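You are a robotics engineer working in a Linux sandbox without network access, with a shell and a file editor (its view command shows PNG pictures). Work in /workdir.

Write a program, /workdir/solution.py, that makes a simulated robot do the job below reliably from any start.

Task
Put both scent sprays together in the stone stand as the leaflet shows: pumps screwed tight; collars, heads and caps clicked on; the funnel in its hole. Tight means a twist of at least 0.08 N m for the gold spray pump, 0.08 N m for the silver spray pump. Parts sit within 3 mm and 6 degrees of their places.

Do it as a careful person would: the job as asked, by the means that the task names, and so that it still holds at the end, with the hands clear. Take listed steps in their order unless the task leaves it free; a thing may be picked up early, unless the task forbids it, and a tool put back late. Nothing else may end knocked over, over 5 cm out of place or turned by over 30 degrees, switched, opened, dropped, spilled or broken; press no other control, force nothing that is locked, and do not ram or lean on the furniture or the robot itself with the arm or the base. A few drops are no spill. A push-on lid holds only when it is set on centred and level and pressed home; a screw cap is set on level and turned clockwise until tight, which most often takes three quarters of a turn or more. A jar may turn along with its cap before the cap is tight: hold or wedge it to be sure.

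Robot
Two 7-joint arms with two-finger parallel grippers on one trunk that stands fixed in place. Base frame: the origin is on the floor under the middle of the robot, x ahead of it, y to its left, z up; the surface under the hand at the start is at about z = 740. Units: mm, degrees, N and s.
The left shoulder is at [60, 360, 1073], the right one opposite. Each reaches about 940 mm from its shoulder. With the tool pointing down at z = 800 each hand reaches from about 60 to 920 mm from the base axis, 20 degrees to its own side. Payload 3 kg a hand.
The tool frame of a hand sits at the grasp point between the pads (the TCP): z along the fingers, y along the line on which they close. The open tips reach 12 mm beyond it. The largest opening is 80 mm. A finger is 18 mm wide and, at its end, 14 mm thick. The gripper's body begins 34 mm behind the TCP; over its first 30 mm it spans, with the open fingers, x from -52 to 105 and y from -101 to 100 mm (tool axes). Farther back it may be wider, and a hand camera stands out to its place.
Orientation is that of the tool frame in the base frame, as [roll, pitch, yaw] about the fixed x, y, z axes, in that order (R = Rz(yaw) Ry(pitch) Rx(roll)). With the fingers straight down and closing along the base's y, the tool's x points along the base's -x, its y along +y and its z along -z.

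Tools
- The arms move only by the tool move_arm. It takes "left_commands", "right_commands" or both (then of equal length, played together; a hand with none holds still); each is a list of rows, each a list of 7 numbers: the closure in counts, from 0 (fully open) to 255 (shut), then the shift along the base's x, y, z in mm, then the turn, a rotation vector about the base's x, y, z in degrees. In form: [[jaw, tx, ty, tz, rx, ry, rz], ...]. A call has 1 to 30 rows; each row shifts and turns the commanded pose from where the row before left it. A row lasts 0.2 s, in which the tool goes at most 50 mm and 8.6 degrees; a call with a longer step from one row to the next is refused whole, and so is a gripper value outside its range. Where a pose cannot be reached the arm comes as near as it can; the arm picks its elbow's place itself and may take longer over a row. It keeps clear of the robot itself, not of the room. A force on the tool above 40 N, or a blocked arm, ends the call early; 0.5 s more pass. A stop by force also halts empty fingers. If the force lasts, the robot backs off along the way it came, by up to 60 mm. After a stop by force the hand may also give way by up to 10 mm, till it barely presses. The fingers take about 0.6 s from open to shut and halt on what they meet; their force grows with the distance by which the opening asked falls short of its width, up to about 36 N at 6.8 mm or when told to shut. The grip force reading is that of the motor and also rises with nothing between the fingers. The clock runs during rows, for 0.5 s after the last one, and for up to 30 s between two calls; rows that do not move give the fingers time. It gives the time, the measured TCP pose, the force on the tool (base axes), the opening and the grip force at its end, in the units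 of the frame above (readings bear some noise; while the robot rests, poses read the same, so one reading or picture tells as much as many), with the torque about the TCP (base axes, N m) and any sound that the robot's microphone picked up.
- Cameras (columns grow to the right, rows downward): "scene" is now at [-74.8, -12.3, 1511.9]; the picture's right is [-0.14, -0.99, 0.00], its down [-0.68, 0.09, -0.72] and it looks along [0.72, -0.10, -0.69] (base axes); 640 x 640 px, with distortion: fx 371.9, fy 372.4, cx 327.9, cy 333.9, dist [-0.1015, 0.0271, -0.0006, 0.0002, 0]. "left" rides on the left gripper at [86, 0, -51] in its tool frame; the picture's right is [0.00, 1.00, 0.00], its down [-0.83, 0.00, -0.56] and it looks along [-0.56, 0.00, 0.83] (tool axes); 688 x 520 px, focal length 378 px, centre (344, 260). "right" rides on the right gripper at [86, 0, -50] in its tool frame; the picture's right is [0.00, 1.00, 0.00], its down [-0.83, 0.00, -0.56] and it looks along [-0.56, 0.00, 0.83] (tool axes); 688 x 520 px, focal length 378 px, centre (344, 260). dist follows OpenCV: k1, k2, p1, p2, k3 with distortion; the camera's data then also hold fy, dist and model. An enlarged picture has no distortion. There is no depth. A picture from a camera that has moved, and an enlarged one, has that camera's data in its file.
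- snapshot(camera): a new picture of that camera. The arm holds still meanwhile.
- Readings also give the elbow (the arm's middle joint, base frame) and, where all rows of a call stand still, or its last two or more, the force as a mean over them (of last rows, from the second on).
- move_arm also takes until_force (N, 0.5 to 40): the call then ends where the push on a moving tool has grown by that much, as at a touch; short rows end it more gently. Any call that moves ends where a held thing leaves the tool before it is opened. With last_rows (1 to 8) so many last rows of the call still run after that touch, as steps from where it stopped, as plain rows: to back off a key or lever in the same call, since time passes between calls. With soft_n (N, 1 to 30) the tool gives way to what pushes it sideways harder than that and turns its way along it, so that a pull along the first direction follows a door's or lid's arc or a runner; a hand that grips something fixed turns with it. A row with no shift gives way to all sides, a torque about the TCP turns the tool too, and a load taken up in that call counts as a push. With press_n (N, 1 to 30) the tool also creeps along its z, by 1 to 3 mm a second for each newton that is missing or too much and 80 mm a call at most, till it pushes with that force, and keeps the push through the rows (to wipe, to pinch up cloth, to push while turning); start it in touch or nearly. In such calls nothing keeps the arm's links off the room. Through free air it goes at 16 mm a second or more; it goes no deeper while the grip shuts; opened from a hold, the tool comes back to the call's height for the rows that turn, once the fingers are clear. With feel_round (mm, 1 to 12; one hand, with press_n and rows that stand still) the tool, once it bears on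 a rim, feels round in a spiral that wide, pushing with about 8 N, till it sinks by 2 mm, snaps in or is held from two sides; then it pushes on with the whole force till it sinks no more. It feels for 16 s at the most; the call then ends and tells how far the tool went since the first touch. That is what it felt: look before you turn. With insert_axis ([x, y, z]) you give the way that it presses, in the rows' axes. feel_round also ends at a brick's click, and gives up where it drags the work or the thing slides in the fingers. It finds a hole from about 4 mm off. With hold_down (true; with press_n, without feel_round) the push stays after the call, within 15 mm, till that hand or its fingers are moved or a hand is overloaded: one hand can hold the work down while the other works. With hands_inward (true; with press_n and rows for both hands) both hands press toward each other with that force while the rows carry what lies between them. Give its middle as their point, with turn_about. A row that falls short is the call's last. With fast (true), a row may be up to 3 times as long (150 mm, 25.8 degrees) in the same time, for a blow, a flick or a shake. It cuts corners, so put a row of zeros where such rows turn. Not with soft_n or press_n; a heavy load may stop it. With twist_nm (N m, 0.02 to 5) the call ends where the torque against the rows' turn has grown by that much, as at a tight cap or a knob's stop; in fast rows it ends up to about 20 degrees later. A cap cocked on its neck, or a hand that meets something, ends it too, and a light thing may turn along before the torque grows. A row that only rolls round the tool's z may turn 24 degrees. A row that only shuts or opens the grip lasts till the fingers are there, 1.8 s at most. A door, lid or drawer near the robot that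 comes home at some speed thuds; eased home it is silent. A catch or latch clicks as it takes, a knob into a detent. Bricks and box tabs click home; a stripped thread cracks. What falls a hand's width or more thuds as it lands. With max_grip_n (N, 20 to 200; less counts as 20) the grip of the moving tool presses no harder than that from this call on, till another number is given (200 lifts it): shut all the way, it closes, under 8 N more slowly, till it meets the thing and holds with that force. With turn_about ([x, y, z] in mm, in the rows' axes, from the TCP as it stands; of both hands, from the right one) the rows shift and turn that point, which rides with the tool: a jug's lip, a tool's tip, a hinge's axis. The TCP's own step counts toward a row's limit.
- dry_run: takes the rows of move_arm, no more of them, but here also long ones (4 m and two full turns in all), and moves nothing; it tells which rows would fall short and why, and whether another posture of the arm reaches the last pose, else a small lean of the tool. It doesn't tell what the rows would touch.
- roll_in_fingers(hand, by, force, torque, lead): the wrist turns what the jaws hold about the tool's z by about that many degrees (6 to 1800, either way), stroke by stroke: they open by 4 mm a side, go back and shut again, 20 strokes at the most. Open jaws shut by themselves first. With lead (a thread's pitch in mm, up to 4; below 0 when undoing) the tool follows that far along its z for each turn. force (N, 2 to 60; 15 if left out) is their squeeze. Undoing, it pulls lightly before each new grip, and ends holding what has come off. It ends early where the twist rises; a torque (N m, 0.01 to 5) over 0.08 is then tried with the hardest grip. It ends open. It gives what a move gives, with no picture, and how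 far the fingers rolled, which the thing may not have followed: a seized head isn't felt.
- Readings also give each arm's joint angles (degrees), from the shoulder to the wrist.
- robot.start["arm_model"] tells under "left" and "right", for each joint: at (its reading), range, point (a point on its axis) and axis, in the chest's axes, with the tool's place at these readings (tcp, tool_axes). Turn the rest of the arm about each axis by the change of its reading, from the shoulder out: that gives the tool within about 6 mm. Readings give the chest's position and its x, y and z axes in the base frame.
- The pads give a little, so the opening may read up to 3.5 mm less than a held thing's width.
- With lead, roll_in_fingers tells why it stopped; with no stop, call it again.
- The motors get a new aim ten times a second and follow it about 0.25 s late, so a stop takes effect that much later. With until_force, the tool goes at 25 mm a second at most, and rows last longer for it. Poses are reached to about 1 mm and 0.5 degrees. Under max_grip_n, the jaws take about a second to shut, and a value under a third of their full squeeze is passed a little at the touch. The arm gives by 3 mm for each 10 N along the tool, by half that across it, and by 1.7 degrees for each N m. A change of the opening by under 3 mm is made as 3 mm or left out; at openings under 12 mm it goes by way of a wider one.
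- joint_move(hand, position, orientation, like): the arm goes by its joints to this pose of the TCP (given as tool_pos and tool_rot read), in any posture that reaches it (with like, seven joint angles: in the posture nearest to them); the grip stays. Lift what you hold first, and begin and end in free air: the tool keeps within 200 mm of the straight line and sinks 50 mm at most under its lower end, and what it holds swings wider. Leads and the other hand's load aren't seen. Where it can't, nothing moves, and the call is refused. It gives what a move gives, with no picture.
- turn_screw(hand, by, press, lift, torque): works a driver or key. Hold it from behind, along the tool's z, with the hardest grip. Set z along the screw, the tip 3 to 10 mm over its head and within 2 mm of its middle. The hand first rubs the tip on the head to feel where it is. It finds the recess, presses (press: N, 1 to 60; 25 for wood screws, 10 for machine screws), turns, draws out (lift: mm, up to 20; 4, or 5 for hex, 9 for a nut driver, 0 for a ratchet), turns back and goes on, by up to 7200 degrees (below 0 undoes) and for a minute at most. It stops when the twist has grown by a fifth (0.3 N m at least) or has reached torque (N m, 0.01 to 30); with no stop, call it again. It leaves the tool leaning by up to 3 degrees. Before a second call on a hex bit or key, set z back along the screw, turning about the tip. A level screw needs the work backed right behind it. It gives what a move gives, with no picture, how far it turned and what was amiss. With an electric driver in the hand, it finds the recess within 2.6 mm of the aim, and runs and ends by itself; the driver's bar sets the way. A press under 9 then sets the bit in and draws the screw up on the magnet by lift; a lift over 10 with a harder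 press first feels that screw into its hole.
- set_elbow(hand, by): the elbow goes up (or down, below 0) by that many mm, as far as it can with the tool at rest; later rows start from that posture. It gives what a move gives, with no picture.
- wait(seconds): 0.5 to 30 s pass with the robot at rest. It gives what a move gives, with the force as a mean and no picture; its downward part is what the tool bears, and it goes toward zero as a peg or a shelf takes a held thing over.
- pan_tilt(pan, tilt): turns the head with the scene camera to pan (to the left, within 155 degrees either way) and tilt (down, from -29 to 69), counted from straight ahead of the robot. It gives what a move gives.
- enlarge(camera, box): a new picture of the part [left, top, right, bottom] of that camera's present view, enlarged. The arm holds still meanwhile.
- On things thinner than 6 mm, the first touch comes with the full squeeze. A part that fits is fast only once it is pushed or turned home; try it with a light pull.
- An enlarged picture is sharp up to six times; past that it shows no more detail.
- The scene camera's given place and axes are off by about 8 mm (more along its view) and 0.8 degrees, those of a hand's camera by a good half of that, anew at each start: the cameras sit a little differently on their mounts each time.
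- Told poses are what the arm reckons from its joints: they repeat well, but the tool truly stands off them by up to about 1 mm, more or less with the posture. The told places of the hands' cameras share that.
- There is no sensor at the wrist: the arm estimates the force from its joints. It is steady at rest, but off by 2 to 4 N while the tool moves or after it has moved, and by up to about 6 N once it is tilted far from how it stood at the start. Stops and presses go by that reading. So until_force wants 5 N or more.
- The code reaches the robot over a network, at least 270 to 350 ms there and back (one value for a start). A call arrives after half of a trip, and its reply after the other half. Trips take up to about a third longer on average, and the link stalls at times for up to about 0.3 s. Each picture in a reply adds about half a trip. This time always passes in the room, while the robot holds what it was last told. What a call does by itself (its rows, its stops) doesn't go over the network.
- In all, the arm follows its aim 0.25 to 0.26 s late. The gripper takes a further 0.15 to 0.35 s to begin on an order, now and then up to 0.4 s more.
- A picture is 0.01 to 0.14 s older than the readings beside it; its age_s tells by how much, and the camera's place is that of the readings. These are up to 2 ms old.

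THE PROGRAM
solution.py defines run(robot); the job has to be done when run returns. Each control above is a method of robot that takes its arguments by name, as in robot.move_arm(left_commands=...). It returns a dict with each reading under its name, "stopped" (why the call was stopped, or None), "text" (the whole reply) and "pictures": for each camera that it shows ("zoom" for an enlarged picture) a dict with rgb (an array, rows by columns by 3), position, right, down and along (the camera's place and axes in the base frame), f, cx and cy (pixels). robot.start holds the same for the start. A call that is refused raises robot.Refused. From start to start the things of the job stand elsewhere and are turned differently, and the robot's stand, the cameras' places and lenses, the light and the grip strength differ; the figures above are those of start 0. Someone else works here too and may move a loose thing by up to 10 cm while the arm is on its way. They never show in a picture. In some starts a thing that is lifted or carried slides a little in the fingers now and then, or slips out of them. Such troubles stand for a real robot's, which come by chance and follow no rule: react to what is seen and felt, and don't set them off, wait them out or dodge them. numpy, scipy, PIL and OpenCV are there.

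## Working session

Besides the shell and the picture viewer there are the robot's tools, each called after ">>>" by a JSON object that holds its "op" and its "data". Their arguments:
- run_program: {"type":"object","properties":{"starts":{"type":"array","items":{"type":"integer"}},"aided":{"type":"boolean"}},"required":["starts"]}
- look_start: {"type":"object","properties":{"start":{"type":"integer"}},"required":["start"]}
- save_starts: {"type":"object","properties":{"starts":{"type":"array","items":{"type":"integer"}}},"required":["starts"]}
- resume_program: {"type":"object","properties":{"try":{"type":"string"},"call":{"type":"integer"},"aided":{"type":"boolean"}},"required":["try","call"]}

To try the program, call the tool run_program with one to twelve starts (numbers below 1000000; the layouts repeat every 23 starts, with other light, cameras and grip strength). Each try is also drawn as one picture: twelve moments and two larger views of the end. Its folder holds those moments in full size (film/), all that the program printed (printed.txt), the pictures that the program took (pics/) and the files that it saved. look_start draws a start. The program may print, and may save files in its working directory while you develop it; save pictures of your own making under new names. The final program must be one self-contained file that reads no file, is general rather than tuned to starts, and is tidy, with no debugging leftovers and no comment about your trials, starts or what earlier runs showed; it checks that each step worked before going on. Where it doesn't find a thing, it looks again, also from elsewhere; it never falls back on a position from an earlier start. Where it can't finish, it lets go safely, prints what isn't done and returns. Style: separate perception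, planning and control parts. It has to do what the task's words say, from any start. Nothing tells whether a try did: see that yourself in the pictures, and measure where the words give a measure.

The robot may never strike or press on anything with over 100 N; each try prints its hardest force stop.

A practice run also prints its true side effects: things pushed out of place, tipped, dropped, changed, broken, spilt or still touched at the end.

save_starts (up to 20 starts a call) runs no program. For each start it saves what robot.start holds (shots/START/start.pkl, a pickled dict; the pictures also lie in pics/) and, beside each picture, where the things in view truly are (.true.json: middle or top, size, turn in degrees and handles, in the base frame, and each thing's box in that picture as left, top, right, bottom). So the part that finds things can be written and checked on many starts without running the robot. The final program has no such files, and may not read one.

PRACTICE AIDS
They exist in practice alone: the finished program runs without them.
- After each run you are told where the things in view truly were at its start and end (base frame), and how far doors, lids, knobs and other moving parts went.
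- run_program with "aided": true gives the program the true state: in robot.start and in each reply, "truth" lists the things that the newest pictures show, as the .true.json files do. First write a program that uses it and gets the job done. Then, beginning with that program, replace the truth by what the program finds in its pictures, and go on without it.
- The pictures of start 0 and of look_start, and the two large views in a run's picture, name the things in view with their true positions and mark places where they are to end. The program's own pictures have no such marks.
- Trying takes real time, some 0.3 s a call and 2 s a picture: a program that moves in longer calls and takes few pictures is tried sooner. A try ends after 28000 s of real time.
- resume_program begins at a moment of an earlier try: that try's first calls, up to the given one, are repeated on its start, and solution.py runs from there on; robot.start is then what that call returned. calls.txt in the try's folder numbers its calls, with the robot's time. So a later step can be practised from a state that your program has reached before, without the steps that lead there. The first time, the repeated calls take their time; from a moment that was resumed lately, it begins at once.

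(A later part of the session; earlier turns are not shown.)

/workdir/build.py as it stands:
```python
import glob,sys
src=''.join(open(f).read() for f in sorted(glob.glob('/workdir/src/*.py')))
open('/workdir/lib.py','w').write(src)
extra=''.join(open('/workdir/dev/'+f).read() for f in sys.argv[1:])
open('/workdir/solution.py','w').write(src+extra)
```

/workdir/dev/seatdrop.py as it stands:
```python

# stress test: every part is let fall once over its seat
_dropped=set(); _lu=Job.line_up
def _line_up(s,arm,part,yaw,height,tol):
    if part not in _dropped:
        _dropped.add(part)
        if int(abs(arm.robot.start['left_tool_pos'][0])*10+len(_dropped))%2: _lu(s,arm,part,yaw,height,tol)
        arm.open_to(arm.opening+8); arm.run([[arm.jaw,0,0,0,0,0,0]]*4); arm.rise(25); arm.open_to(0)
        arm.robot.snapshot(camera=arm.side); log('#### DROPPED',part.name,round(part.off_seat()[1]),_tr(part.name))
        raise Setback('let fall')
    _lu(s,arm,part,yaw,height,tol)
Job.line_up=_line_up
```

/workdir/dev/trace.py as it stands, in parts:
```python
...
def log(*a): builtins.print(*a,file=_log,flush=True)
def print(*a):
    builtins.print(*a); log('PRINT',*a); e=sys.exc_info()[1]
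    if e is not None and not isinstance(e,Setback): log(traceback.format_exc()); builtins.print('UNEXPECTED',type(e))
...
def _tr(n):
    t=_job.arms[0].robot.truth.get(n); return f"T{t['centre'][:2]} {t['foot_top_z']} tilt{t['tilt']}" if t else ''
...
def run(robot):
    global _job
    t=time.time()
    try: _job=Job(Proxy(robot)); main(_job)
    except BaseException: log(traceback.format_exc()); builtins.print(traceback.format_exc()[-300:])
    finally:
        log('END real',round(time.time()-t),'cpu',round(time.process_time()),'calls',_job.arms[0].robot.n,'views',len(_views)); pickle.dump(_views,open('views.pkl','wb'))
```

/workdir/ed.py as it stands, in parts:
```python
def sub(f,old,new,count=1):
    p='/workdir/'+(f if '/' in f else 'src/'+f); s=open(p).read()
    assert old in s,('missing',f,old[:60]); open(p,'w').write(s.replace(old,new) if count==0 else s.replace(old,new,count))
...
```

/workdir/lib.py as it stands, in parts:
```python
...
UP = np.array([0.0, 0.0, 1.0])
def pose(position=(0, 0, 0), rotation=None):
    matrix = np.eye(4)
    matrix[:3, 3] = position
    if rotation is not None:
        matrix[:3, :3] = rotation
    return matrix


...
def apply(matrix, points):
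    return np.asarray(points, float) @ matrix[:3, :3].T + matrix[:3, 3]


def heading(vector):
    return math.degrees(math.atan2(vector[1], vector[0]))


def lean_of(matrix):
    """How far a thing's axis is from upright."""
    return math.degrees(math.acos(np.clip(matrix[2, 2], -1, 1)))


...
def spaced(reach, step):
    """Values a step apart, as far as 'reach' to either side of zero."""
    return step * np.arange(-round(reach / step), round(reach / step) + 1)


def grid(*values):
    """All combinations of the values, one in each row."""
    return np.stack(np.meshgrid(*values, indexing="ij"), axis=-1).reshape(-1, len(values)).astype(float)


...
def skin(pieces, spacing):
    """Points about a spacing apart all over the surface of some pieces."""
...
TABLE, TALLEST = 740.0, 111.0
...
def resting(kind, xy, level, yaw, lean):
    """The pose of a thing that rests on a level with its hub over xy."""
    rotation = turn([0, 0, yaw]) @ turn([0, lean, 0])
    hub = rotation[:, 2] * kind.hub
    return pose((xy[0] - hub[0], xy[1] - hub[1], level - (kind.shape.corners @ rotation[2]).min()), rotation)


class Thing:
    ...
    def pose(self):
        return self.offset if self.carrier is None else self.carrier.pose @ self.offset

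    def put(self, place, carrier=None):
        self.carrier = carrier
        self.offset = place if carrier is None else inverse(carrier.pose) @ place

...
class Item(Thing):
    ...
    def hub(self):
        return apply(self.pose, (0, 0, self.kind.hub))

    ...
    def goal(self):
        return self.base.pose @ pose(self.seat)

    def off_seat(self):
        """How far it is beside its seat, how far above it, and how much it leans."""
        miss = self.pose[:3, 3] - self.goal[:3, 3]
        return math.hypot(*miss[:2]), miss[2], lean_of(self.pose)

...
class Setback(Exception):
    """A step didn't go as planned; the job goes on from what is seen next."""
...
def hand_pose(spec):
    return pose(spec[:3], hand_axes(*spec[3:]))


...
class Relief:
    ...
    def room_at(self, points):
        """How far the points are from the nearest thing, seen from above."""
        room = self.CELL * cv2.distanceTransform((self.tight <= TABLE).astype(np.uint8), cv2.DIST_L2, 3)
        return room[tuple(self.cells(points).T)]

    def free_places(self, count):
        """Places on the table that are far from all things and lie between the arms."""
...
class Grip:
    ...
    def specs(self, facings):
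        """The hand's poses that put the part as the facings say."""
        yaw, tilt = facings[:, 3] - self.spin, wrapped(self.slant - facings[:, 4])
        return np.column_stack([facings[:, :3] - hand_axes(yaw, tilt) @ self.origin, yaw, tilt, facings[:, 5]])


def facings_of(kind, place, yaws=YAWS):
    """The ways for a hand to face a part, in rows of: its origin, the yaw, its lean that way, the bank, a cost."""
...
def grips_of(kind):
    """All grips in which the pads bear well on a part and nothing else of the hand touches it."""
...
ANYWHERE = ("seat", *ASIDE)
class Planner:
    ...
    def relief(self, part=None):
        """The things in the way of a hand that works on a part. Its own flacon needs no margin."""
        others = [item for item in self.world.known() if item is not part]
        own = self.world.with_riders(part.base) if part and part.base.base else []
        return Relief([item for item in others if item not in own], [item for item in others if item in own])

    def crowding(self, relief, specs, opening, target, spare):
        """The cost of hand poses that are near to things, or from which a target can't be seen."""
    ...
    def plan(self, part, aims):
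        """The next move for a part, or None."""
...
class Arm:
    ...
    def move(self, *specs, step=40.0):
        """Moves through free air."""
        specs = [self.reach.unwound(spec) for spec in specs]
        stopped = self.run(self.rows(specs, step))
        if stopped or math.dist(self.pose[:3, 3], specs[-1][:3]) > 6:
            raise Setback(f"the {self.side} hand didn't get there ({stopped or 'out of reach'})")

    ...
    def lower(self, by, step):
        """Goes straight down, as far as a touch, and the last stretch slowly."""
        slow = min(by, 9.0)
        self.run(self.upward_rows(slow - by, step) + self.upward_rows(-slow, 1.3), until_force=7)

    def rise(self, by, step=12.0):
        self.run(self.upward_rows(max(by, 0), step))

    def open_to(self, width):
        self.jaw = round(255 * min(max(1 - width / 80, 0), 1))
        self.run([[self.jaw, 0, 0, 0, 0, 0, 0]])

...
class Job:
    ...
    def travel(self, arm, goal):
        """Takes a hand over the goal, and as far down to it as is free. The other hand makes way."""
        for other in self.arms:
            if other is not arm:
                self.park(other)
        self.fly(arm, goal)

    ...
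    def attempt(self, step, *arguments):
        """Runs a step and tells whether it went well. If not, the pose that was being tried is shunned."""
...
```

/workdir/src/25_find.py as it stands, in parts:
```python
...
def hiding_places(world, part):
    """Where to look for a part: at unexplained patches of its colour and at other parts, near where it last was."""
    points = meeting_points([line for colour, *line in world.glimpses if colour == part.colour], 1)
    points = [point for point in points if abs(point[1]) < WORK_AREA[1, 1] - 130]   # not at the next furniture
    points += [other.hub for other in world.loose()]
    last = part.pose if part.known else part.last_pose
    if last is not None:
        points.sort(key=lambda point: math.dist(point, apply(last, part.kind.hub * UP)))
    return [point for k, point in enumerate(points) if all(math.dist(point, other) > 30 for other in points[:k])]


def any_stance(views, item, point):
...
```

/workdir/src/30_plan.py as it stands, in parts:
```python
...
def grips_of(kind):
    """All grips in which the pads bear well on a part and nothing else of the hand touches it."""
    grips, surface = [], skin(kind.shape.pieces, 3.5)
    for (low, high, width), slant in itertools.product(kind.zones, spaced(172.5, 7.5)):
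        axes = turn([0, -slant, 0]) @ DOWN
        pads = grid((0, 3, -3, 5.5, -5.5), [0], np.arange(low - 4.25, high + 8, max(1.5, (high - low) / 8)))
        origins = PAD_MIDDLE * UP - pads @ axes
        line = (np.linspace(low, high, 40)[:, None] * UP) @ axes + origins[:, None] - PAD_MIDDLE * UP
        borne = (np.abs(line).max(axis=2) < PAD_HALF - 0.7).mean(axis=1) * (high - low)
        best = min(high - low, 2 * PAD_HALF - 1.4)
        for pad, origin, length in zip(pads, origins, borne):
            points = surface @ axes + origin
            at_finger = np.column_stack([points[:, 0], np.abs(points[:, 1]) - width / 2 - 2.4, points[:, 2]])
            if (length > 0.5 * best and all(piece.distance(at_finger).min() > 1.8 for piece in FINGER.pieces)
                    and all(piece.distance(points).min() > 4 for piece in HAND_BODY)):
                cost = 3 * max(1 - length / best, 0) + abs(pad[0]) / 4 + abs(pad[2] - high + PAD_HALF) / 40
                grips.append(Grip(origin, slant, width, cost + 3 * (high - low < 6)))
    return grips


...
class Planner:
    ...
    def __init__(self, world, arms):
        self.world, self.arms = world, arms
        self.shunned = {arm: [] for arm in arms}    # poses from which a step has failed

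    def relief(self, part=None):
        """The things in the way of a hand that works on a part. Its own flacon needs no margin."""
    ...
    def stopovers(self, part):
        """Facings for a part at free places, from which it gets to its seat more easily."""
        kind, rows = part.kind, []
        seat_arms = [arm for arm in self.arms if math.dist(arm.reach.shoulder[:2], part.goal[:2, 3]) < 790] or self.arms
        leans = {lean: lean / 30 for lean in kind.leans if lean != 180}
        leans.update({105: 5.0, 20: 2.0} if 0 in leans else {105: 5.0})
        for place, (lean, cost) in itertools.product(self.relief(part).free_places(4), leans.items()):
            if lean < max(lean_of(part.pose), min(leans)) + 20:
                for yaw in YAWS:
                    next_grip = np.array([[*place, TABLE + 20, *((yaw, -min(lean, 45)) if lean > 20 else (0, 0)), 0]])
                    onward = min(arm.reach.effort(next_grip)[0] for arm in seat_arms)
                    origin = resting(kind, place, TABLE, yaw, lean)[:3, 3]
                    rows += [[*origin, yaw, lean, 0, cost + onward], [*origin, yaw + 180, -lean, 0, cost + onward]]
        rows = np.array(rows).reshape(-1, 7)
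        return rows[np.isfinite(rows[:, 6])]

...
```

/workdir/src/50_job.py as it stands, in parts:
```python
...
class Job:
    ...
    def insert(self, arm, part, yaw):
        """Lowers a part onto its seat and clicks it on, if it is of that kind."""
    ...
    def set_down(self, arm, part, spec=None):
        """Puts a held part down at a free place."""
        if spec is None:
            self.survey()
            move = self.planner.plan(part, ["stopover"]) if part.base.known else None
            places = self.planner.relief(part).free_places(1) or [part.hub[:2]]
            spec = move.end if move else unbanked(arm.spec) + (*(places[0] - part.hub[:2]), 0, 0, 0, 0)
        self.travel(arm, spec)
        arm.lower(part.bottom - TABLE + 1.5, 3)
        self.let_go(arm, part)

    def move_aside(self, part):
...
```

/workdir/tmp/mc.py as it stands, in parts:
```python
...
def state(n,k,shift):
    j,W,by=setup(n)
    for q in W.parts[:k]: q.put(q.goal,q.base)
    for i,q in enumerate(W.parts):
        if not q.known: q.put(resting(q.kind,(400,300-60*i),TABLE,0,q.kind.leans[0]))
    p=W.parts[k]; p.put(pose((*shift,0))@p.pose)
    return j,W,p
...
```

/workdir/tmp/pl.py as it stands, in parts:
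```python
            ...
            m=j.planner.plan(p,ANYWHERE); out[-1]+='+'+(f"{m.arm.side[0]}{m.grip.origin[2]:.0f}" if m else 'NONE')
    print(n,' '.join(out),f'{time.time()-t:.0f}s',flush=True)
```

```bash
cd /workdir && cat tmp/mc.py
```

```text
import sys; sys.path.insert(0,'/workdir/tmp')
from pl import *
from multiprocessing import Pool
LAY=pickle.load(open('/workdir/tmp/layouts.pkl','rb')); R0=R(0)
def setup(n):
    j=Job(R0); W=j.world; by={i.name:i for i in W.items}
    for k,P in LAY[n].items(): by[k].put(P)
    return j,W,by
def state(n,k,shift):
    j,W,by=setup(n)
    for q in W.parts[:k]: q.put(q.goal,q.base)
    for i,q in enumerate(W.parts):
        if not q.known: q.put(resting(q.kind,(400,300-60*i),TABLE,0,q.kind.leans[0]))
    p=W.parts[k]; p.put(pose((*shift,0))@p.pose)
    return j,W,p
def verdict(j,p):
    m=j.planner.plan(p,ANYWHERE)
    if m: return m.aim,m
    if j.planner.hindrance(p): return 'neighbour',None
    m=j.planner.drag(p)
    return ('drag' if m else 'NONE'),m
def work(n):
    rng=np.random.default_rng(n); out=[]
    for k in range(10):
        got=0
        for _ in range(60):
            a=rng.uniform(0,2*np.pi); s=rng.uniform(40,100)*np.array([np.cos(a),np.sin(a)])
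            j,W,p=state(n,k,s)
            if j.planner.relief(p).room_at(apply(p.pose,skin(p.shape.pieces,6))).min()<10: continue
            got+=1
            if p.hub[0]>640 or math.dist(p.hub[:2],W.stand.hub[:2])<190: v=verdict(j,p)[0]
            else: v='seat'
            out.append((n,k,s,v,p.name,p.hub[:2].round()))
            if got==6: break
    return out
if __name__=='__main__':
    with Pool(2) as P: RR=sum(P.map(work,range(23),1),[])
    pickle.dump(RR,open('/workdir/tmp/mc.pkl','wb'))
    import collections; print(collections.Counter(r[3] for r in RR))
    for r in RR:
        if r[3] in('NONE','drag'): print(r[0],*r[3:])
```

```bash
cd /workdir && cat tmp/pl.py | head -40; cat > tmp/mc5.py <<'EOF'
from mc import *
def chain(j,p,most=6):
    out=[]
    for _ in range(most):
        m=j.planner.plan(p,ANYWHERE)
        if m is None: return out+['NONE']
        if m.aim=='seat': return out+['seat']
        P=hand_pose(m.end)@inverse(hand_pose(m.start))@p.pose
        lean=min(p.kind.leans,key=lambda l:abs(l-lean_of(P)))
        hd=heading(P[:3,2]) if 0<lean<180 else heading(P[:3,0])
        p.put(resting(p.kind,apply(P,p.kind.hub*UP)[:2],TABLE,hd,lean))
        if hasattr(j.planner,'laid'): j.planner.laid[p].append(P[:3,2])
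        out.append(f'{m.aim[:2]}{lean_of(P):.0f}/{hd:.0f}')
    return out+['LOOP']
def work(n):
    rng=np.random.default_rng(n); out=[]
    for k,lean in ((n%2,90),(2+n%2,90),(4+n%2,107),(5-n%2,180),(6+n%2,90),(7-n%2,180),(8+n%2,90),(9-n%2,180),(10,67),(10,180)):
        for _ in range(200):
            j,W,p=state(n,k,(0,0))
            p.put(resting(p.kind,p.goal[:2,3]+rng.uniform(-200,200,2),TABLE,rng.uniform(0,360),lean))
            if 380<p.hub[0]<780 and j.planner.relief(p).room_at(apply(p.pose,skin(p.shape.pieces,6))).min()>25: break
        t=time.time(); c=chain(j,p); out.append((n,p.name,lean,c)); print(n,p.name,lean,c,f'{time.time()-t:.0f}s',flush=True)
    return out
if __name__=='__main__':
    with Pool(2) as P: RR=sum(P.map(work,eval(sys.argv[1]),1),[])
EOF
cd tmp && OMP_NUM_THREADS=1 timeout 560 python3 mc5.py "[14,3,20,8]" > mc5.out 2>&1; sort -n -s -k1,1 mc5.out
```

```text
import sys,time; sys.path.insert(0,'/workdir')
from dv import *
NM={'gold spray pump':'gold pump','silver spray pump':'silver pump','gold spray head':'gold head','silver spray head':'silver head','red flacon cap':'red cap','blue flacon cap':'blue cap','little funnel':'funnel','scent spray leaflet':'leaflet'}
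class R:
    Refused=KeyError
    def __init__(s,n): s.start=pickle.load(open(f'/workdir/shots/{n}/start.pkl','rb'))
    def dry_run(s,**k): return {'every row is in reach':1}
def setup(n):
    j=Job(R(n)); W=j.world; by={i.name:i for i in W.items}
    for name,t in truths(n).items(): by[NM.get(name,name)].put(true_pose(t))
    if not W.leaflet.known: W.leaflet.put(pickle.load(open('/workdir/tmp/leaf.pkl','rb'))[n])
    f=by['funnel'].pose; W.rack.put(pose((f[0,3],f[1,3]+55,740),turn([0,0,90])))
    return j,W,by
def play(j,p):
    out=[]
    for k in range(5):
        m=j.planner.plan(p,ANYWHERE)
        if m is None: out.append('NONE'); break
        out.append(f"{m.arm.side[0]}{'' if m.aim=='seat' else ':'+m.aim}({m.start[4]:.0f},{m.end[4]:.0f})")
        if m.aim=='seat': break
        P=hand_pose(m.end)@inverse(hand_pose(m.start))@p.pose
        lean=min(p.kind.leans,key=lambda l:abs(l-lean_of(P))); hub=apply(P,(0,0,p.kind.hub))
        p.put(resting(p.kind,hub[:2],TABLE,heading(P[:3,2]) if 20<lean<160 else heading(P[:3,0]),90 if lean==80 else lean))
    return '>'.join(out)
if __name__=='__main__':
  for n in map(int,sys.argv[1:]):
    j,W,by=setup(n); t=time.time(); out=[]
    if not all(i.known for i in W.items): print(n,'missing',[i.name for i in W.items if not i.known]); continue
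    for p in W.parts:
        out.append(play(j,p)); p.put(p.goal,p.base)
        if 'pump' in p.name:
            m=j.planner.plan(p,ANYWHERE); out[-1]+='+'+(f"{m.arm.side[0]}{m.grip.origin[2]:.0f}" if m else 'NONE')
    print(n,' '.join(out),f'{time.time()-t:.0f}s',flush=True)
3 blue flacon 90 ['seat'] 1s
3 silver pump 90 ['seat'] 1s
3 silver collar 107 ['st107/-150', 'seat'] 4s
3 gold collar 180 ['st107/-105', 'seat'] 3s
3 silver head 90 ['st90/-105', 'st90/-105', 'st90/-105', 'st90/-105', 'st90/-105', 'st90/-105', 'LOOP'] 11s
3 gold head 180 ['st105/-135', 'st90/-105', 'st90/-105', 'st90/-105', 'st90/-105', 'st90/-105', 'LOOP'] 13s
3 blue cap 90 ['seat'] 1s
3 red cap 180 ['st105/105', 'seat'] 3s
3 funnel 67 ['seat'] 1s
3 funnel 180 ['NONE'] 3s
8 pink flacon 90 ['seat'] 0s
8 gold pump 90 ['st90/-0', 'seat'] 3s
8 gold collar 107 ['st107/-75', 'seat'] 4s
8 silver collar 180 ['st107/-120', 'seat'] 4s
8 gold head 90 ['st90/15', 'st90/-75', 'st90/-75', 'st90/-75', 'st90/-75', 'st90/-75', 'LOOP'] 11s
8 silver head 180 ['st105/-120', 'st90/-75', 'st90/-75', 'st90/-75', 'st90/-75', 'st90/-75', 'LOOP'] 13s
8 red cap 90 ['seat'] 1s
8 blue cap 180 ['st105/-120', 'seat'] 5s
8 funnel 67 ['seat'] 2s
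8 funnel 180 ['NONE'] 3s
14 pink flacon 90 ['seat'] 2s
14 gold pump 90 ['seat'] 1s
14 gold collar 107 ['st107/-75', 'seat'] 3s
14 silver collar 180 ['st107/90', 'seat'] 2s
14 gold head 90 ['st90/-90', 'st90/-75', 'st90/-75', 'st90/-75', 'st90/-75', 'st90/-75', 'LOOP'] 11s
14 silver head 180 ['st105/-135', 'st90/-90', 'st90/-90', 'st90/-90', 'st90/-90', 'st90/-90', 'LOOP'] 13s
14 red cap 90 ['seat'] 1s
14 blue cap 180 ['st105/105', 'seat'] 3s
14 funnel 67 ['seat'] 2s
14 funnel 180 ['NONE'] 3s
20 pink flacon 90 ['seat'] 0s
20 gold pump 90 ['seat'] 1s
20 gold collar 107 ['seat'] 1s
20 silver collar 180 ['st107/-120', 'seat'] 3s
20 gold head 90 ['st90/90', 'st90/90', 'st90/90', 'st90/90', 'st90/90', 'st90/90', 'LOOP'] 13s
20 silver head 180 ['st105/135', 'st90/90', 'st90/90', 'st90/90', 'st90/90', 'st90/90', 'LOOP'] 14s
20 red cap 90 ['seat'] 1s
20 blue cap 180 ['st105/120', 'seat'] 3s
20 funnel 67 ['seat'] 1s
20 funnel 180 ['NONE'] 3s
```

```bash
cd /workdir && grep -n "^plan\|PRINT\|####\|search_for" runs/048_start3/log.txt | cut -c1-200 | grep -A34 "DROPPED gold head"; grep -h "^plan.* head: .*slant -\?[3-9][0-9]" runs/0[34]*/log.txt | grep seat | cut -c1-200 | head; grep -n -B2 -A32 "^FINGER" src/10_shapes.py | head -90; grep -n "^HEAD\|^PUMP\|^COLLAR\|^FUNNEL" -A1 src/10_shapes.py
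```

```text
529:#### DROPPED gold head 49 T[476.0, 73.0] [834.0, 851.0] tilt1
530:PRINT gold head: let fall
535:plan gold head: right stopover slant -82.5 o[-13.66   0.    10.35] c2.7 start [523.1  52.8 781.5 102.    7.4   0. ] end [ 465.7 -121.5  755.5  165.     7.5    0. ] (2.7s)
538:PRINT gold head: the gold head isn't where it was
543:== search_for gold head
568:PRINT gold head: it isn't on its seat
575:plan gold head: left seat slant 0.0 o[ 0.    0.   13.75] c0.7 start [ 476.3   73.5  848.  -120.     0.5    0. ] end [ 476.    73.5  840.2 -120.     0.     0. ] 
586:plan gold head: left seat slant -0.3 o[-0.16 -0.13 13.45] c0.0 start None end [ 476.2   73.5  839.9 -120.    -0.3    0. ] 
610:plan silver head: left seat slant 7.5 o[ 1.65  0.   15.52] c1.1 start [736.2   7.6 754.8 -45.    7.3   0. ] end [535.2 110.8 842.4 -75.    7.5   0. ] 
623:plan silver head: left seat slant 7.7 o[ 1.56 -0.08 15.34] c0.0 start None end [535.3 110.9 842.2 -75.    7.7   0. ] 
636:#### DROPPED silver head 37 T[536.0, 109.0] [835.0, 851.0] tilt1
637:PRINT silver head: let fall
644:plan silver head: left stopover slant 90.0 o[7.  0.  8.5] c1.4 start [596.2 108.9 781.5 -28.6   0.1   0. ] end [ 360.5  -78.1  755.6 -105.     0.     0. ] (1.6s)
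647:PRINT silver head: the silver head isn't where it was
655:== search_for silver head
669:plan silver head: NONE (2.4s)
674:plan silver head: NONE (2.3s)
676:plan funnel: right stopover slant 30.0 o[15.62  0.   30.06] c0.1 start [ 734.7 -222.6  814.5  -45.    30.2    0. ] end [ 460.5 -118.   757.5   75.   -37.     0. ] (2.9s)
678:plan funnel: right stopover slant 30.0 o[15.62  0.   30.06] c0.1 start [ 734.7 -222.6  814.5  -45.    30.2    0. ] end [ 460.5 -118.   757.5   75.   -37.     0. ] (2.8s)
700:plan silver head: right stopover slant 135.0 o[8.84 0.   1.94] c2.1 start [ 745.7 -225.   825.2   17.7   -9.6    0. ] end [580.5 -61.9 756.8 105.   30.    0. ] (5.8s)
705:PRINT silver head: the silver head isn't where it was
724:plan silver head: right stopover slant 90.0 o[7.  0.  8.5] c1.4 start [596.2 109.  781.5 -25.6   0.3   0. ] end [ 519.  -261.7  755.6   60.     0.     0. ] (3.4s)
727:PRINT silver head: the silver head isn't where it was
736:== search_for silver head
745:plan silver head: right stopover slant -82.5 o[-8.08  0.    9.61] c1.5 start [600.4 107.5 781.6 155.5   6.6   0. ] end [360.1 199.7 755.5 105.    7.5   0. ] (3.4s)
748:PRINT silver head: the silver head isn't where it was
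758:plan silver head: left stopover slant 90.0 o[7.  0.  8.5] c1.4 start [597.5 109.  781.5 -25.8   0.2   0. ] end [ 360.5  -38.1  755.6 -105.     0.     0. ] (4.2s)
761:PRINT silver head: the silver head isn't where it was
769:== search_for silver head
793:PRINT silver head: it isn't on its seat
799:plan silver head: left seat slant 0.0 o[ 0.    0.   13.75] c0.7 start [536.2 109.5 848.  -45.   -0.7   0. ] end [535.4 109.7 840.  -45.   -0.    0. ] 
810:plan silver head: left seat slant 0.2 o[ 0.53 -0.17 14.4 ] c0.0 start None end [535.9 109.5 840.7 -45.    0.2   0. ] 
837:plan red cap: right seat slant 0.0 o[ 0.    0.   29.75] c0.2 start [ 665.8 -214.6  768.9   15.     0.4    0. ] end [476.5  72.  843.6  90.    0.    0. ] 
849:plan red cap: right seat slant -0.1 o[ 0.04  0.01 29.77] c0.0 start None end [476.5  72.  843.7  90.   -0.    0. ] 
858:#### DROPPED red cap 69 T[476.0, 73.0] [815.0, 852.0] tilt0
214-# The hand in the tool frame. A finger is given with its pad's face at y = 0.
215-PAD_MIDDLE, PAD_HALF, FINGER_END = 3.0, 8.75, 12.4
216:FINGER = Shape([prism([(-9.3, -6.5), (9.3, -6.5), (9.3, 10), (7.3, FINGER_END), (-7.3, FINGER_END), (-9.3, 10)],
217-                      (0, 14.3)),
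218-                loft(((-9.8, 9.8), (8, 15.5), -6.5), ((-12.3, 12.3), (21, 31), -34))], spacing=4)
219-PALM = Shape([loft(((-18, 18), (-101, 101), -34), ((-27, 27), (-103, 103), -60), ((-32, 32), (-103, 103), -112)),
220-              block((-53, -25), (-17, 17), (-84, -44))], spacing=20)
221-HAND_BODY = PALM.pieces + [prism([(90, -50), (112, -75), (92, -92), (70, -66)], (-17, 17)),    # the camera
222-                           prism([(25, -90), (25, -106), (85, -84), (78, -70)], (-12, 12))]    # its bracket
223:FINGER_LINES = np.array([
224-    [(-7.69, 0.49, -5.96), (-7.98, 7.47, -6)], [(-6.22, 7.96, -6.39), (9.78, 7.97, -6.38)],
225-    [(9.51, 9.42, -5.13), (9.54, 9.42, 7.37)], [(8.05, 1.03, 10.29), (8.38, 9.02, 10.22)],
226-    [(-7.99, 0.09, -5.49), (-7.93, 0, -0.09)], [(9.99, 8.44, -7.42), (11.66, 21.22, -29.38)],
227-    [(-7.99, 8.33, -7.27), (-10.72, 21.52, -29.17)], [(9.78, 16.15, -7.29), (12.29, 28.37, -29.24)]])
228-
229-
230-def finger_poses(opening):
231-    """Where the two fingers are in the tool frame."""
232-    return [spun(angle) @ pose((0, opening / 2, 0)) for angle in (0, 180)]
233-
234-
235-def finger_marks(opening):
236-    """The fingers' lines that a hand's camera sees, in the tool frame."""
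237-    return Shape([], [(*((line + (0, opening / 2, 0)) * (1, side, 1)), np.array([1.0, 0, 0]))
238-                      for line in FINGER_LINES for side in (1, -1)], spacing=0.8)
239-
240-
205:PUMP = Shape([lathe((0.9, -0.7), (1.35, 0.3), (1.35, 40)), lathe((1.35, 40), (3.25, 43), (3.25, 56)),
206-              lathe((10.5, 50), (10.5, 63.1), (9, 64.1)), lathe((2, 64.1), (2, 72.3), (1.4, 73))],
--
208:COLLAR = Shape([lathe((17.13, 0), (17.13, 4)), lathe((13.76, 4), (13.76, 15))],
209-               loop(ring(11, 15), UP) + loop(ring(11, 0), -UP))
210:HEAD = Shape([lathe((7.05, 0), (7.05, 15.1), (6.05, 16.13))], loop(ring(2.3, 0, 16), -UP), spacing=1)
211-CAP = Shape([lathe((17.08, 0), (17.08, 35.15), (15.07, 37.17))], loop(ring(17.08, 5)) + loop(ring(14, 0), -UP))
212:FUNNEL = Shape([lathe((2.55, 0), (2.55, 15)), lathe((2.55, 15), (15, 28), (15, 36))], loop(ring(14.45, 36), UP))
213-
```

```bash
cd /workdir/tmp && cat > hd.py <<'EOF'
from mc import *
np.set_printoptions(precision=1,suppress=True,linewidth=200)
j,W,p=state(8,int(sys.argv[1]),(0,0)); pl=j.planner; rel=pl.relief(p); at=rel.free_places(1)[0]
def ok(g,P,op,spare):
    f=facings_of(p.kind,P); s=g.specs(f); u=np.abs(s[:,4])<63
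    if not u.any(): return False
    return np.isfinite(pl.crowding(rel,s[u],g.width+op,f[u,:3],spare)).any()
G=grips_of(p.kind)
for sl in spaced(172.5,7.5):
    gs=[g for g in G if g.slant==sl]
    S={'seat':{i for i,g in enumerate(gs) if ok(g,p.goal,9,1)}}
    for lean in sorted(set(p.kind.leans)): S[f'pick{lean}']={i for i,g in enumerate(gs) if ok(g,resting(p.kind,at,TABLE,0,lean),15,0)}
    for lean in (0,20,35,105): S[f'put{lean}']={i for i,g in enumerate(gs) if ok(g,resting(p.kind,at,TABLE,0,lean),9,1)}
    print(sl,len(gs),{k:len(v) for k,v in S.items() if v})
EOF
OMP_NUM_THREADS=1 python3 hd.py 6
```

```text
-172.5 42 {'pick180': 12}
-165.0 44 {'pick180': 13}
-157.5 42 {'pick180': 12}
-150.0 42 {'pick180': 7, 'put105': 3}
-142.5 41 {'pick180': 6, 'put105': 3}
-135.0 42 {'put105': 3}
-127.5 41 {'put105': 5}
-120.0 42 {'put105': 9}
-112.5 42 {'put105': 10}
-105.0 44 {'pick90': 8, 'put105': 13}
-97.5 42 {'pick90': 9, 'put105': 11}
-90.0 40 {'pick90': 8, 'put105': 7}
-82.5 42 {'pick90': 8, 'put35': 10, 'put105': 5}
-75.0 44 {'pick90': 9, 'put20': 1, 'put35': 12, 'put105': 4}
-67.5 42 {'put20': 9, 'put35': 11}
-60.0 42 {'seat': 11, 'put20': 10, 'put35': 11}
-52.5 41 {'seat': 10, 'pick0': 2, 'put20': 11, 'put35': 11}
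-45.0 42 {'seat': 10, 'pick0': 5, 'put0': 5, 'put20': 11, 'put35': 14}
-37.5 41 {'seat': 10, 'pick0': 5, 'put0': 5, 'put20': 13, 'put35': 15}
-30.0 42 {'seat': 11, 'pick0': 5, 'put0': 5, 'put20': 13, 'put35': 15}
-22.5 42 {'seat': 11, 'pick0': 5, 'put0': 5, 'put20': 15, 'put35': 11}
-15.0 44 {'seat': 13, 'pick0': 11, 'put0': 6, 'put20': 18, 'put35': 17}
-7.5 42 {'seat': 16, 'pick0': 10, 'put0': 10, 'put20': 16, 'put35': 16}
0.0 40 {'seat': 15, 'pick0': 15, 'put0': 10, 'put20': 15, 'put35': 16}
7.5 42 {'seat': 16, 'pick0': 10, 'put0': 10, 'put20': 16, 'put35': 10}
15.0 44 {'seat': 13, 'pick0': 11, 'put0': 6, 'put20': 18, 'put35': 11}
22.5 42 {'seat': 11, 'pick0': 5, 'put0': 5, 'put20': 14, 'put35': 11}
30.0 42 {'seat': 11, 'pick0': 5, 'put0': 5, 'put20': 12, 'put35': 15}
37.5 41 {'seat': 10, 'pick0': 2, 'put0': 2, 'put20': 12, 'put35': 15}
45.0 42 {'seat': 10, 'put20': 10, 'put35': 14}
52.5 41 {'seat': 10, 'put20': 9, 'put35': 11}
60.0 42 {'seat': 10, 'put35': 11, 'put105': 3}
67.5 42 {'put35': 11, 'put105': 4}
75.0 44 {'pick90': 9, 'put35': 1, 'put105': 4}
82.5 42 {'pick90': 8, 'put105': 5}
90.0 40 {'pick90': 8, 'put105': 7}
97.5 42 {'pick90': 9, 'put105': 11}
105.0 44 {'pick90': 8, 'put105': 13}
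112.5 42 {'put105': 10}
120.0 42 {'put105': 9}
127.5 41 {'pick180': 3, 'put105': 5}
135.0 42 {'pick180': 7, 'put105': 3}
142.5 41 {'pick180': 6}
150.0 42 {'pick180': 7}
157.5 42 {'pick180': 12}
165.0 44 {'pick180': 13}
172.5 42 {'pick180': 12}
```

```bash
cd /workdir && python3 - <<'EOF'
from ed import sub
sub('src/30_plan.py','''        pads = grid((0, 3, -3, 5.5, -5.5), [0], np.arange(low - 4.25, high + 8, max(1.5, (high - low) / 8)))
''','''        pads = grid((0, 3, -3, 5.5, -5.5, 6.5, -6.5), [0], np.arange(low - 4.25, high + 8, max(1.5, (high - low) / 8)))
''')
sub('src/30_plan.py','''        self.shunned = {arm: [] for arm in arms}    # poses from which a step has failed
''','''        self.shunned = {arm: [] for arm in arms}    # poses from which a step has failed
        self.laid = {part: [] for part in world.parts}  # where each part's axis pointed whenever it was put down
''')
sub('src/30_plan.py','''                    origin = resting(kind, place, TABLE, yaw, lean)[:3, 3]
''','''                    axis, origin = resting(kind, place, TABLE, yaw, lean)[:3, 2:].T
                    if lean > 20:   # laying it down has led nowhere so far, least of all the same way round
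                        onward += sum(2 + 2 * max(axis @ earlier, 0) for earlier in self.laid[part][-3:])
''')
sub('src/50_job.py','''        arm.lower(part.bottom - TABLE + 1.5, 3)
''','''        arm.lower(part.bottom - TABLE + 1.5, 3)
        self.planner.laid[part].append(part.pose[:3, 2])
''')
sub('src/25_find.py','''        points.sort(key=lambda point: math.dist(point, apply(last, part.kind.hub * UP)))
''','''        points.sort(key=lambda point: math.dist(point, apply(last, part.kind.hub * UP)))
    if part.lost_by_seat:
        points.insert(0, apply(part.goal, (part.kind.hub + 5) * UP))
''')
sub('src/25_find.py','''"""Where to look for a part: at unexplained patches of its colour and at other parts, near where it last was."""''','''"""Where to look for a part: on its seat, at unexplained patches of its colour and at other parts."""''')
EOF
python3 build.py trace.py seatdrop.py; cd tmp; OMP_NUM_THREADS=1 python3 hd.py 6 | sed -n 14,34p; OMP_NUM_THREADS=1 python3 hd.py 10;  OMP_NUM_THREADS=1 timeout 500 python3 mc5.py "[14,3,20,8]" > mc5.out 2>&1; sort -n -s -k1,1 mc5.out | grep -v "\['seat'\]"
```

```text
-75.0 58 {'pick90': 16, 'put20': 1, 'put35': 15, 'put105': 10}
-67.5 54 {'pick90': 6, 'put20': 11, 'put35': 14, 'put105': 1}
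-60.0 53 {'seat': 13, 'pick90': 5, 'put20': 11, 'put35': 13}
-52.5 51 {'seat': 10, 'pick0': 2, 'put20': 12, 'put35': 14}
-45.0 52 {'seat': 10, 'pick0': 5, 'put0': 5, 'put20': 12, 'put35': 17}
-37.5 51 {'seat': 11, 'pick0': 5, 'put0': 5, 'put20': 15, 'put35': 19}
-30.0 53 {'seat': 13, 'pick0': 5, 'put0': 5, 'put20': 17, 'put35': 19}
-22.5 54 {'seat': 14, 'pick0': 5, 'put0': 5, 'put20': 20, 'put35': 15}
-15.0 58 {'seat': 17, 'pick0': 13, 'put0': 6, 'put20': 23, 'put35': 23}
-7.5 59 {'seat': 23, 'pick0': 14, 'put0': 14, 'put20': 23, 'put35': 24}
0.0 56 {'seat': 21, 'pick0': 21, 'put0': 14, 'put20': 21, 'put35': 24}
7.5 59 {'seat': 23, 'pick0': 14, 'put0': 14, 'put20': 23, 'put35': 14}
15.0 58 {'seat': 17, 'pick0': 13, 'put0': 6, 'put20': 23, 'put35': 14}
22.5 54 {'seat': 14, 'pick0': 5, 'put0': 5, 'put20': 19, 'put35': 15}
30.0 53 {'seat': 13, 'pick0': 5, 'put0': 5, 'put20': 15, 'put35': 19}
37.5 51 {'seat': 11, 'pick0': 2, 'put0': 2, 'put20': 13, 'put35': 19}
45.0 52 {'seat': 10, 'pick90': 5, 'put20': 11, 'put35': 17}
52.5 51 {'seat': 10, 'pick90': 5, 'put20': 10, 'put35': 14}
60.0 53 {'seat': 12, 'pick90': 5, 'put35': 13, 'put105': 8}
67.5 54 {'pick90': 6, 'put35': 14, 'put105': 9}
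75.0 58 {'pick90': 16, 'put35': 1, 'put105': 10}
-172.5 43 {'pick180': 3}
-165.0 47 {'pick180': 2}
-157.5 51 {'put105': 28}
-150.0 55 {'put105': 37}
-142.5 62 {'put105': 37}
-135.0 66 {'put105': 38}
-127.5 63 {'put105': 38}
-120.0 65 {'pick67': 30, 'put105': 42}
-112.5 67 {'pick67': 43, 'put105': 44}
-105.0 70 {'pick67': 45, 'put105': 49}
-97.5 76 {'pick67': 48, 'put35': 34, 'put105': 48}
-90.0 70 {'pick67': 46, 'put35': 68, 'put105': 44}
-82.5 76 {'pick67': 51, 'put20': 51, 'put35': 76, 'put105': 46}
-75.0 70 {'pick67': 50, 'put20': 70, 'put35': 70, 'put105': 41}
-67.5 67 {'pick67': 53, 'put20': 67, 'put35': 67, 'put105': 33}
-60.0 65 {'seat': 47, 'pick67': 49, 'put0': 60, 'put20': 65, 'put35': 65}
-52.5 63 {'seat': 46, 'pick67': 45, 'put0': 63, 'put20': 63, 'put35': 63}
-45.0 66 {'seat': 48, 'pick67': 45, 'put0': 66, 'put20': 66, 'put35': 66}
-37.5 63 {'seat': 46, 'pick67': 41, 'put0': 63, 'put20': 63, 'put35': 63}
-30.0 65 {'seat': 47, 'pick67': 40, 'put0': 65, 'put20': 65, 'put35': 65}
-22.5 67 {'seat': 48, 'put0': 67, 'put20': 67, 'put35': 67}
-15.0 70 {'seat': 56, 'put0': 70, 'put20': 70, 'put35': 70}
-7.5 76 {'seat': 59, 'put0': 76, 'put20': 76, 'put35': 76}
0.0 70 {'seat': 7, 'put0': 70, 'put20': 70, 'put35': 70}
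7.5 76 {'seat': 1, 'pick67': 1, 'put0': 76, 'put20': 76, 'put35': 76}
15.0 70 {'seat': 16, 'pick67': 38, 'put0': 70, 'put20': 70, 'put35': 70}
22.5 67 {'seat': 26, 'pick67': 43, 'put0': 67, 'put20': 67, 'put35': 67}
30.0 65 {'seat': 47, 'pick67': 42, 'put0': 65, 'put20': 65, 'put35': 65}
37.5 63 {'seat': 46, 'pick67': 41, 'put0': 63, 'put20': 63, 'put35': 63}
45.0 66 {'seat': 48, 'pick67': 45, 'put0': 48, 'put20': 66, 'put35': 66}
52.5 63 {'seat': 25, 'pick67': 45, 'put20': 63, 'put35': 63, 'put105': 28}
60.0 65 {'pick67': 49, 'put20': 65, 'put35': 65, 'put105': 39}
67.5 67 {'pick67': 53, 'put20': 21, 'put35': 67, 'put105': 40}
75.0 70 {'pick67': 50, 'put35': 65, 'put105': 41}
82.5 76 {'pick67': 51, 'put35': 11, 'put105': 46}
90.0 70 {'pick67': 46, 'put105': 44}
97.5 76 {'pick67': 48, 'put105': 48}
105.0 70 {'pick67': 34, 'put105': 49}
112.5 67 {'put105': 44}
120.0 65 {'put105': 42}
127.5 63 {'put105': 38}
135.0 66 {'put105': 38}
142.5 61 {'put105': 30}
150.0 54 {}
157.5 47 {}
165.0 43 {'pick180': 2}
172.5 43 {'pick180': 3}
3 silver collar 107 ['st107/-150', 'seat'] 5s
3 gold collar 180 ['st107/-105', 'seat'] 3s
3 silver head 90 ['st90/-105', 'st90/-15', 'st20/105', 'seat'] 11s
3 gold head 180 ['st105/-135', 'st90/-15', 'st20/105', 'seat'] 13s
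3 red cap 180 ['st105/105', 'seat'] 4s
3 funnel 180 ['NONE'] 4s
8 gold pump 90 ['st90/-0', 'seat'] 4s
8 gold collar 107 ['st107/-75', 'seat'] 5s
8 silver collar 180 ['st107/-120', 'seat'] 4s
8 gold head 90 ['st90/15', 'st90/-75', 'st20/-120', 'seat'] 10s
8 silver head 180 ['st105/-120', 'st90/-30', 'st20/-120', 'seat'] 12s
8 blue cap 180 ['st105/-120', 'seat'] 5s
8 funnel 180 ['NONE'] 4s
14 gold collar 107 ['st107/-75', 'seat'] 3s
14 silver collar 180 ['st107/90', 'seat'] 3s
14 gold head 90 ['st90/-90', 'st90/-0', 'st20/-135', 'seat'] 11s
14 silver head 180 ['st105/-135', 'st90/-45', 'st20/-90', 'seat'] 12s
14 blue cap 180 ['st105/105', 'seat'] 4s
14 funnel 180 ['NONE'] 4s
20 silver collar 180 ['st107/-120', 'seat'] 3s
20 gold head 90 ['st90/90', 'st90/0', 'st20/-135', 'seat'] 12s
20 silver head 180 ['st105/135', 'st90/45', 'st20/90', 'seat'] 12s
20 blue cap 180 ['st105/120', 'seat'] 4s
20 funnel 180 ['NONE'] 4s
```

```bash
cd /workdir && cat > dev/seatdrop.py <<'EOF'

# stress test: every part is let fall once over or beside its seat
_dropped=set(); _lu=Job.line_up; _rng=[]
def _line_up(s,arm,part,yaw,height,tol):
    if not _rng: _rng.append(np.random.default_rng(int(arm.robot.start['pictures']['left']['rgb'].sum())))
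    if part not in _dropped:
        _dropped.add(part); a=_rng[0].uniform(0,6.3); d=_rng[0].choice([0,3,25,50] if 'head' in part.name else [0,25,50,70])
        spec=arm.spec+(d*math.cos(a),d*math.sin(a),0,0,0,0)
        if d>10: s.travel(arm,spec)
        else: arm.move(spec)
        arm.open_to(arm.opening+8); arm.run([[arm.jaw,0,0,0,0,0,0]]*4); arm.rise(25); arm.open_to(0)
        arm.robot.snapshot(camera=arm.side); log('#### DROPPED',part.name,d,round(part.off_seat()[1]),_tr(part.name))
        raise Setback(f'let fall {d}')
    _lu(s,arm,part,yaw,height,tol)
Job.line_up=_line_up
_probed=set(); _adv=Job.advance
def _advance(s,part):
    if part not in _probed and part.known and part.carrier is None and PROBE:
        _probed.add(part); last=part.pose; part.offset=None
        s.attempt(s.look_into,apply(part.goal,(part.kind.hub+5)*UP),part.colour)
        if part.known: print('#### PROBE FOUND',part.name,part.hub.round(),'true',last[:3,3].round())
        part.put(last); part.in_heap=False
    _adv(s,part)
Job.advance=_advance
PROBE=True
EOF
python3 build.py trace.py seatdrop.py && python3 -c "import solution" && rm -f log.txt
```

```text
(no output)
```

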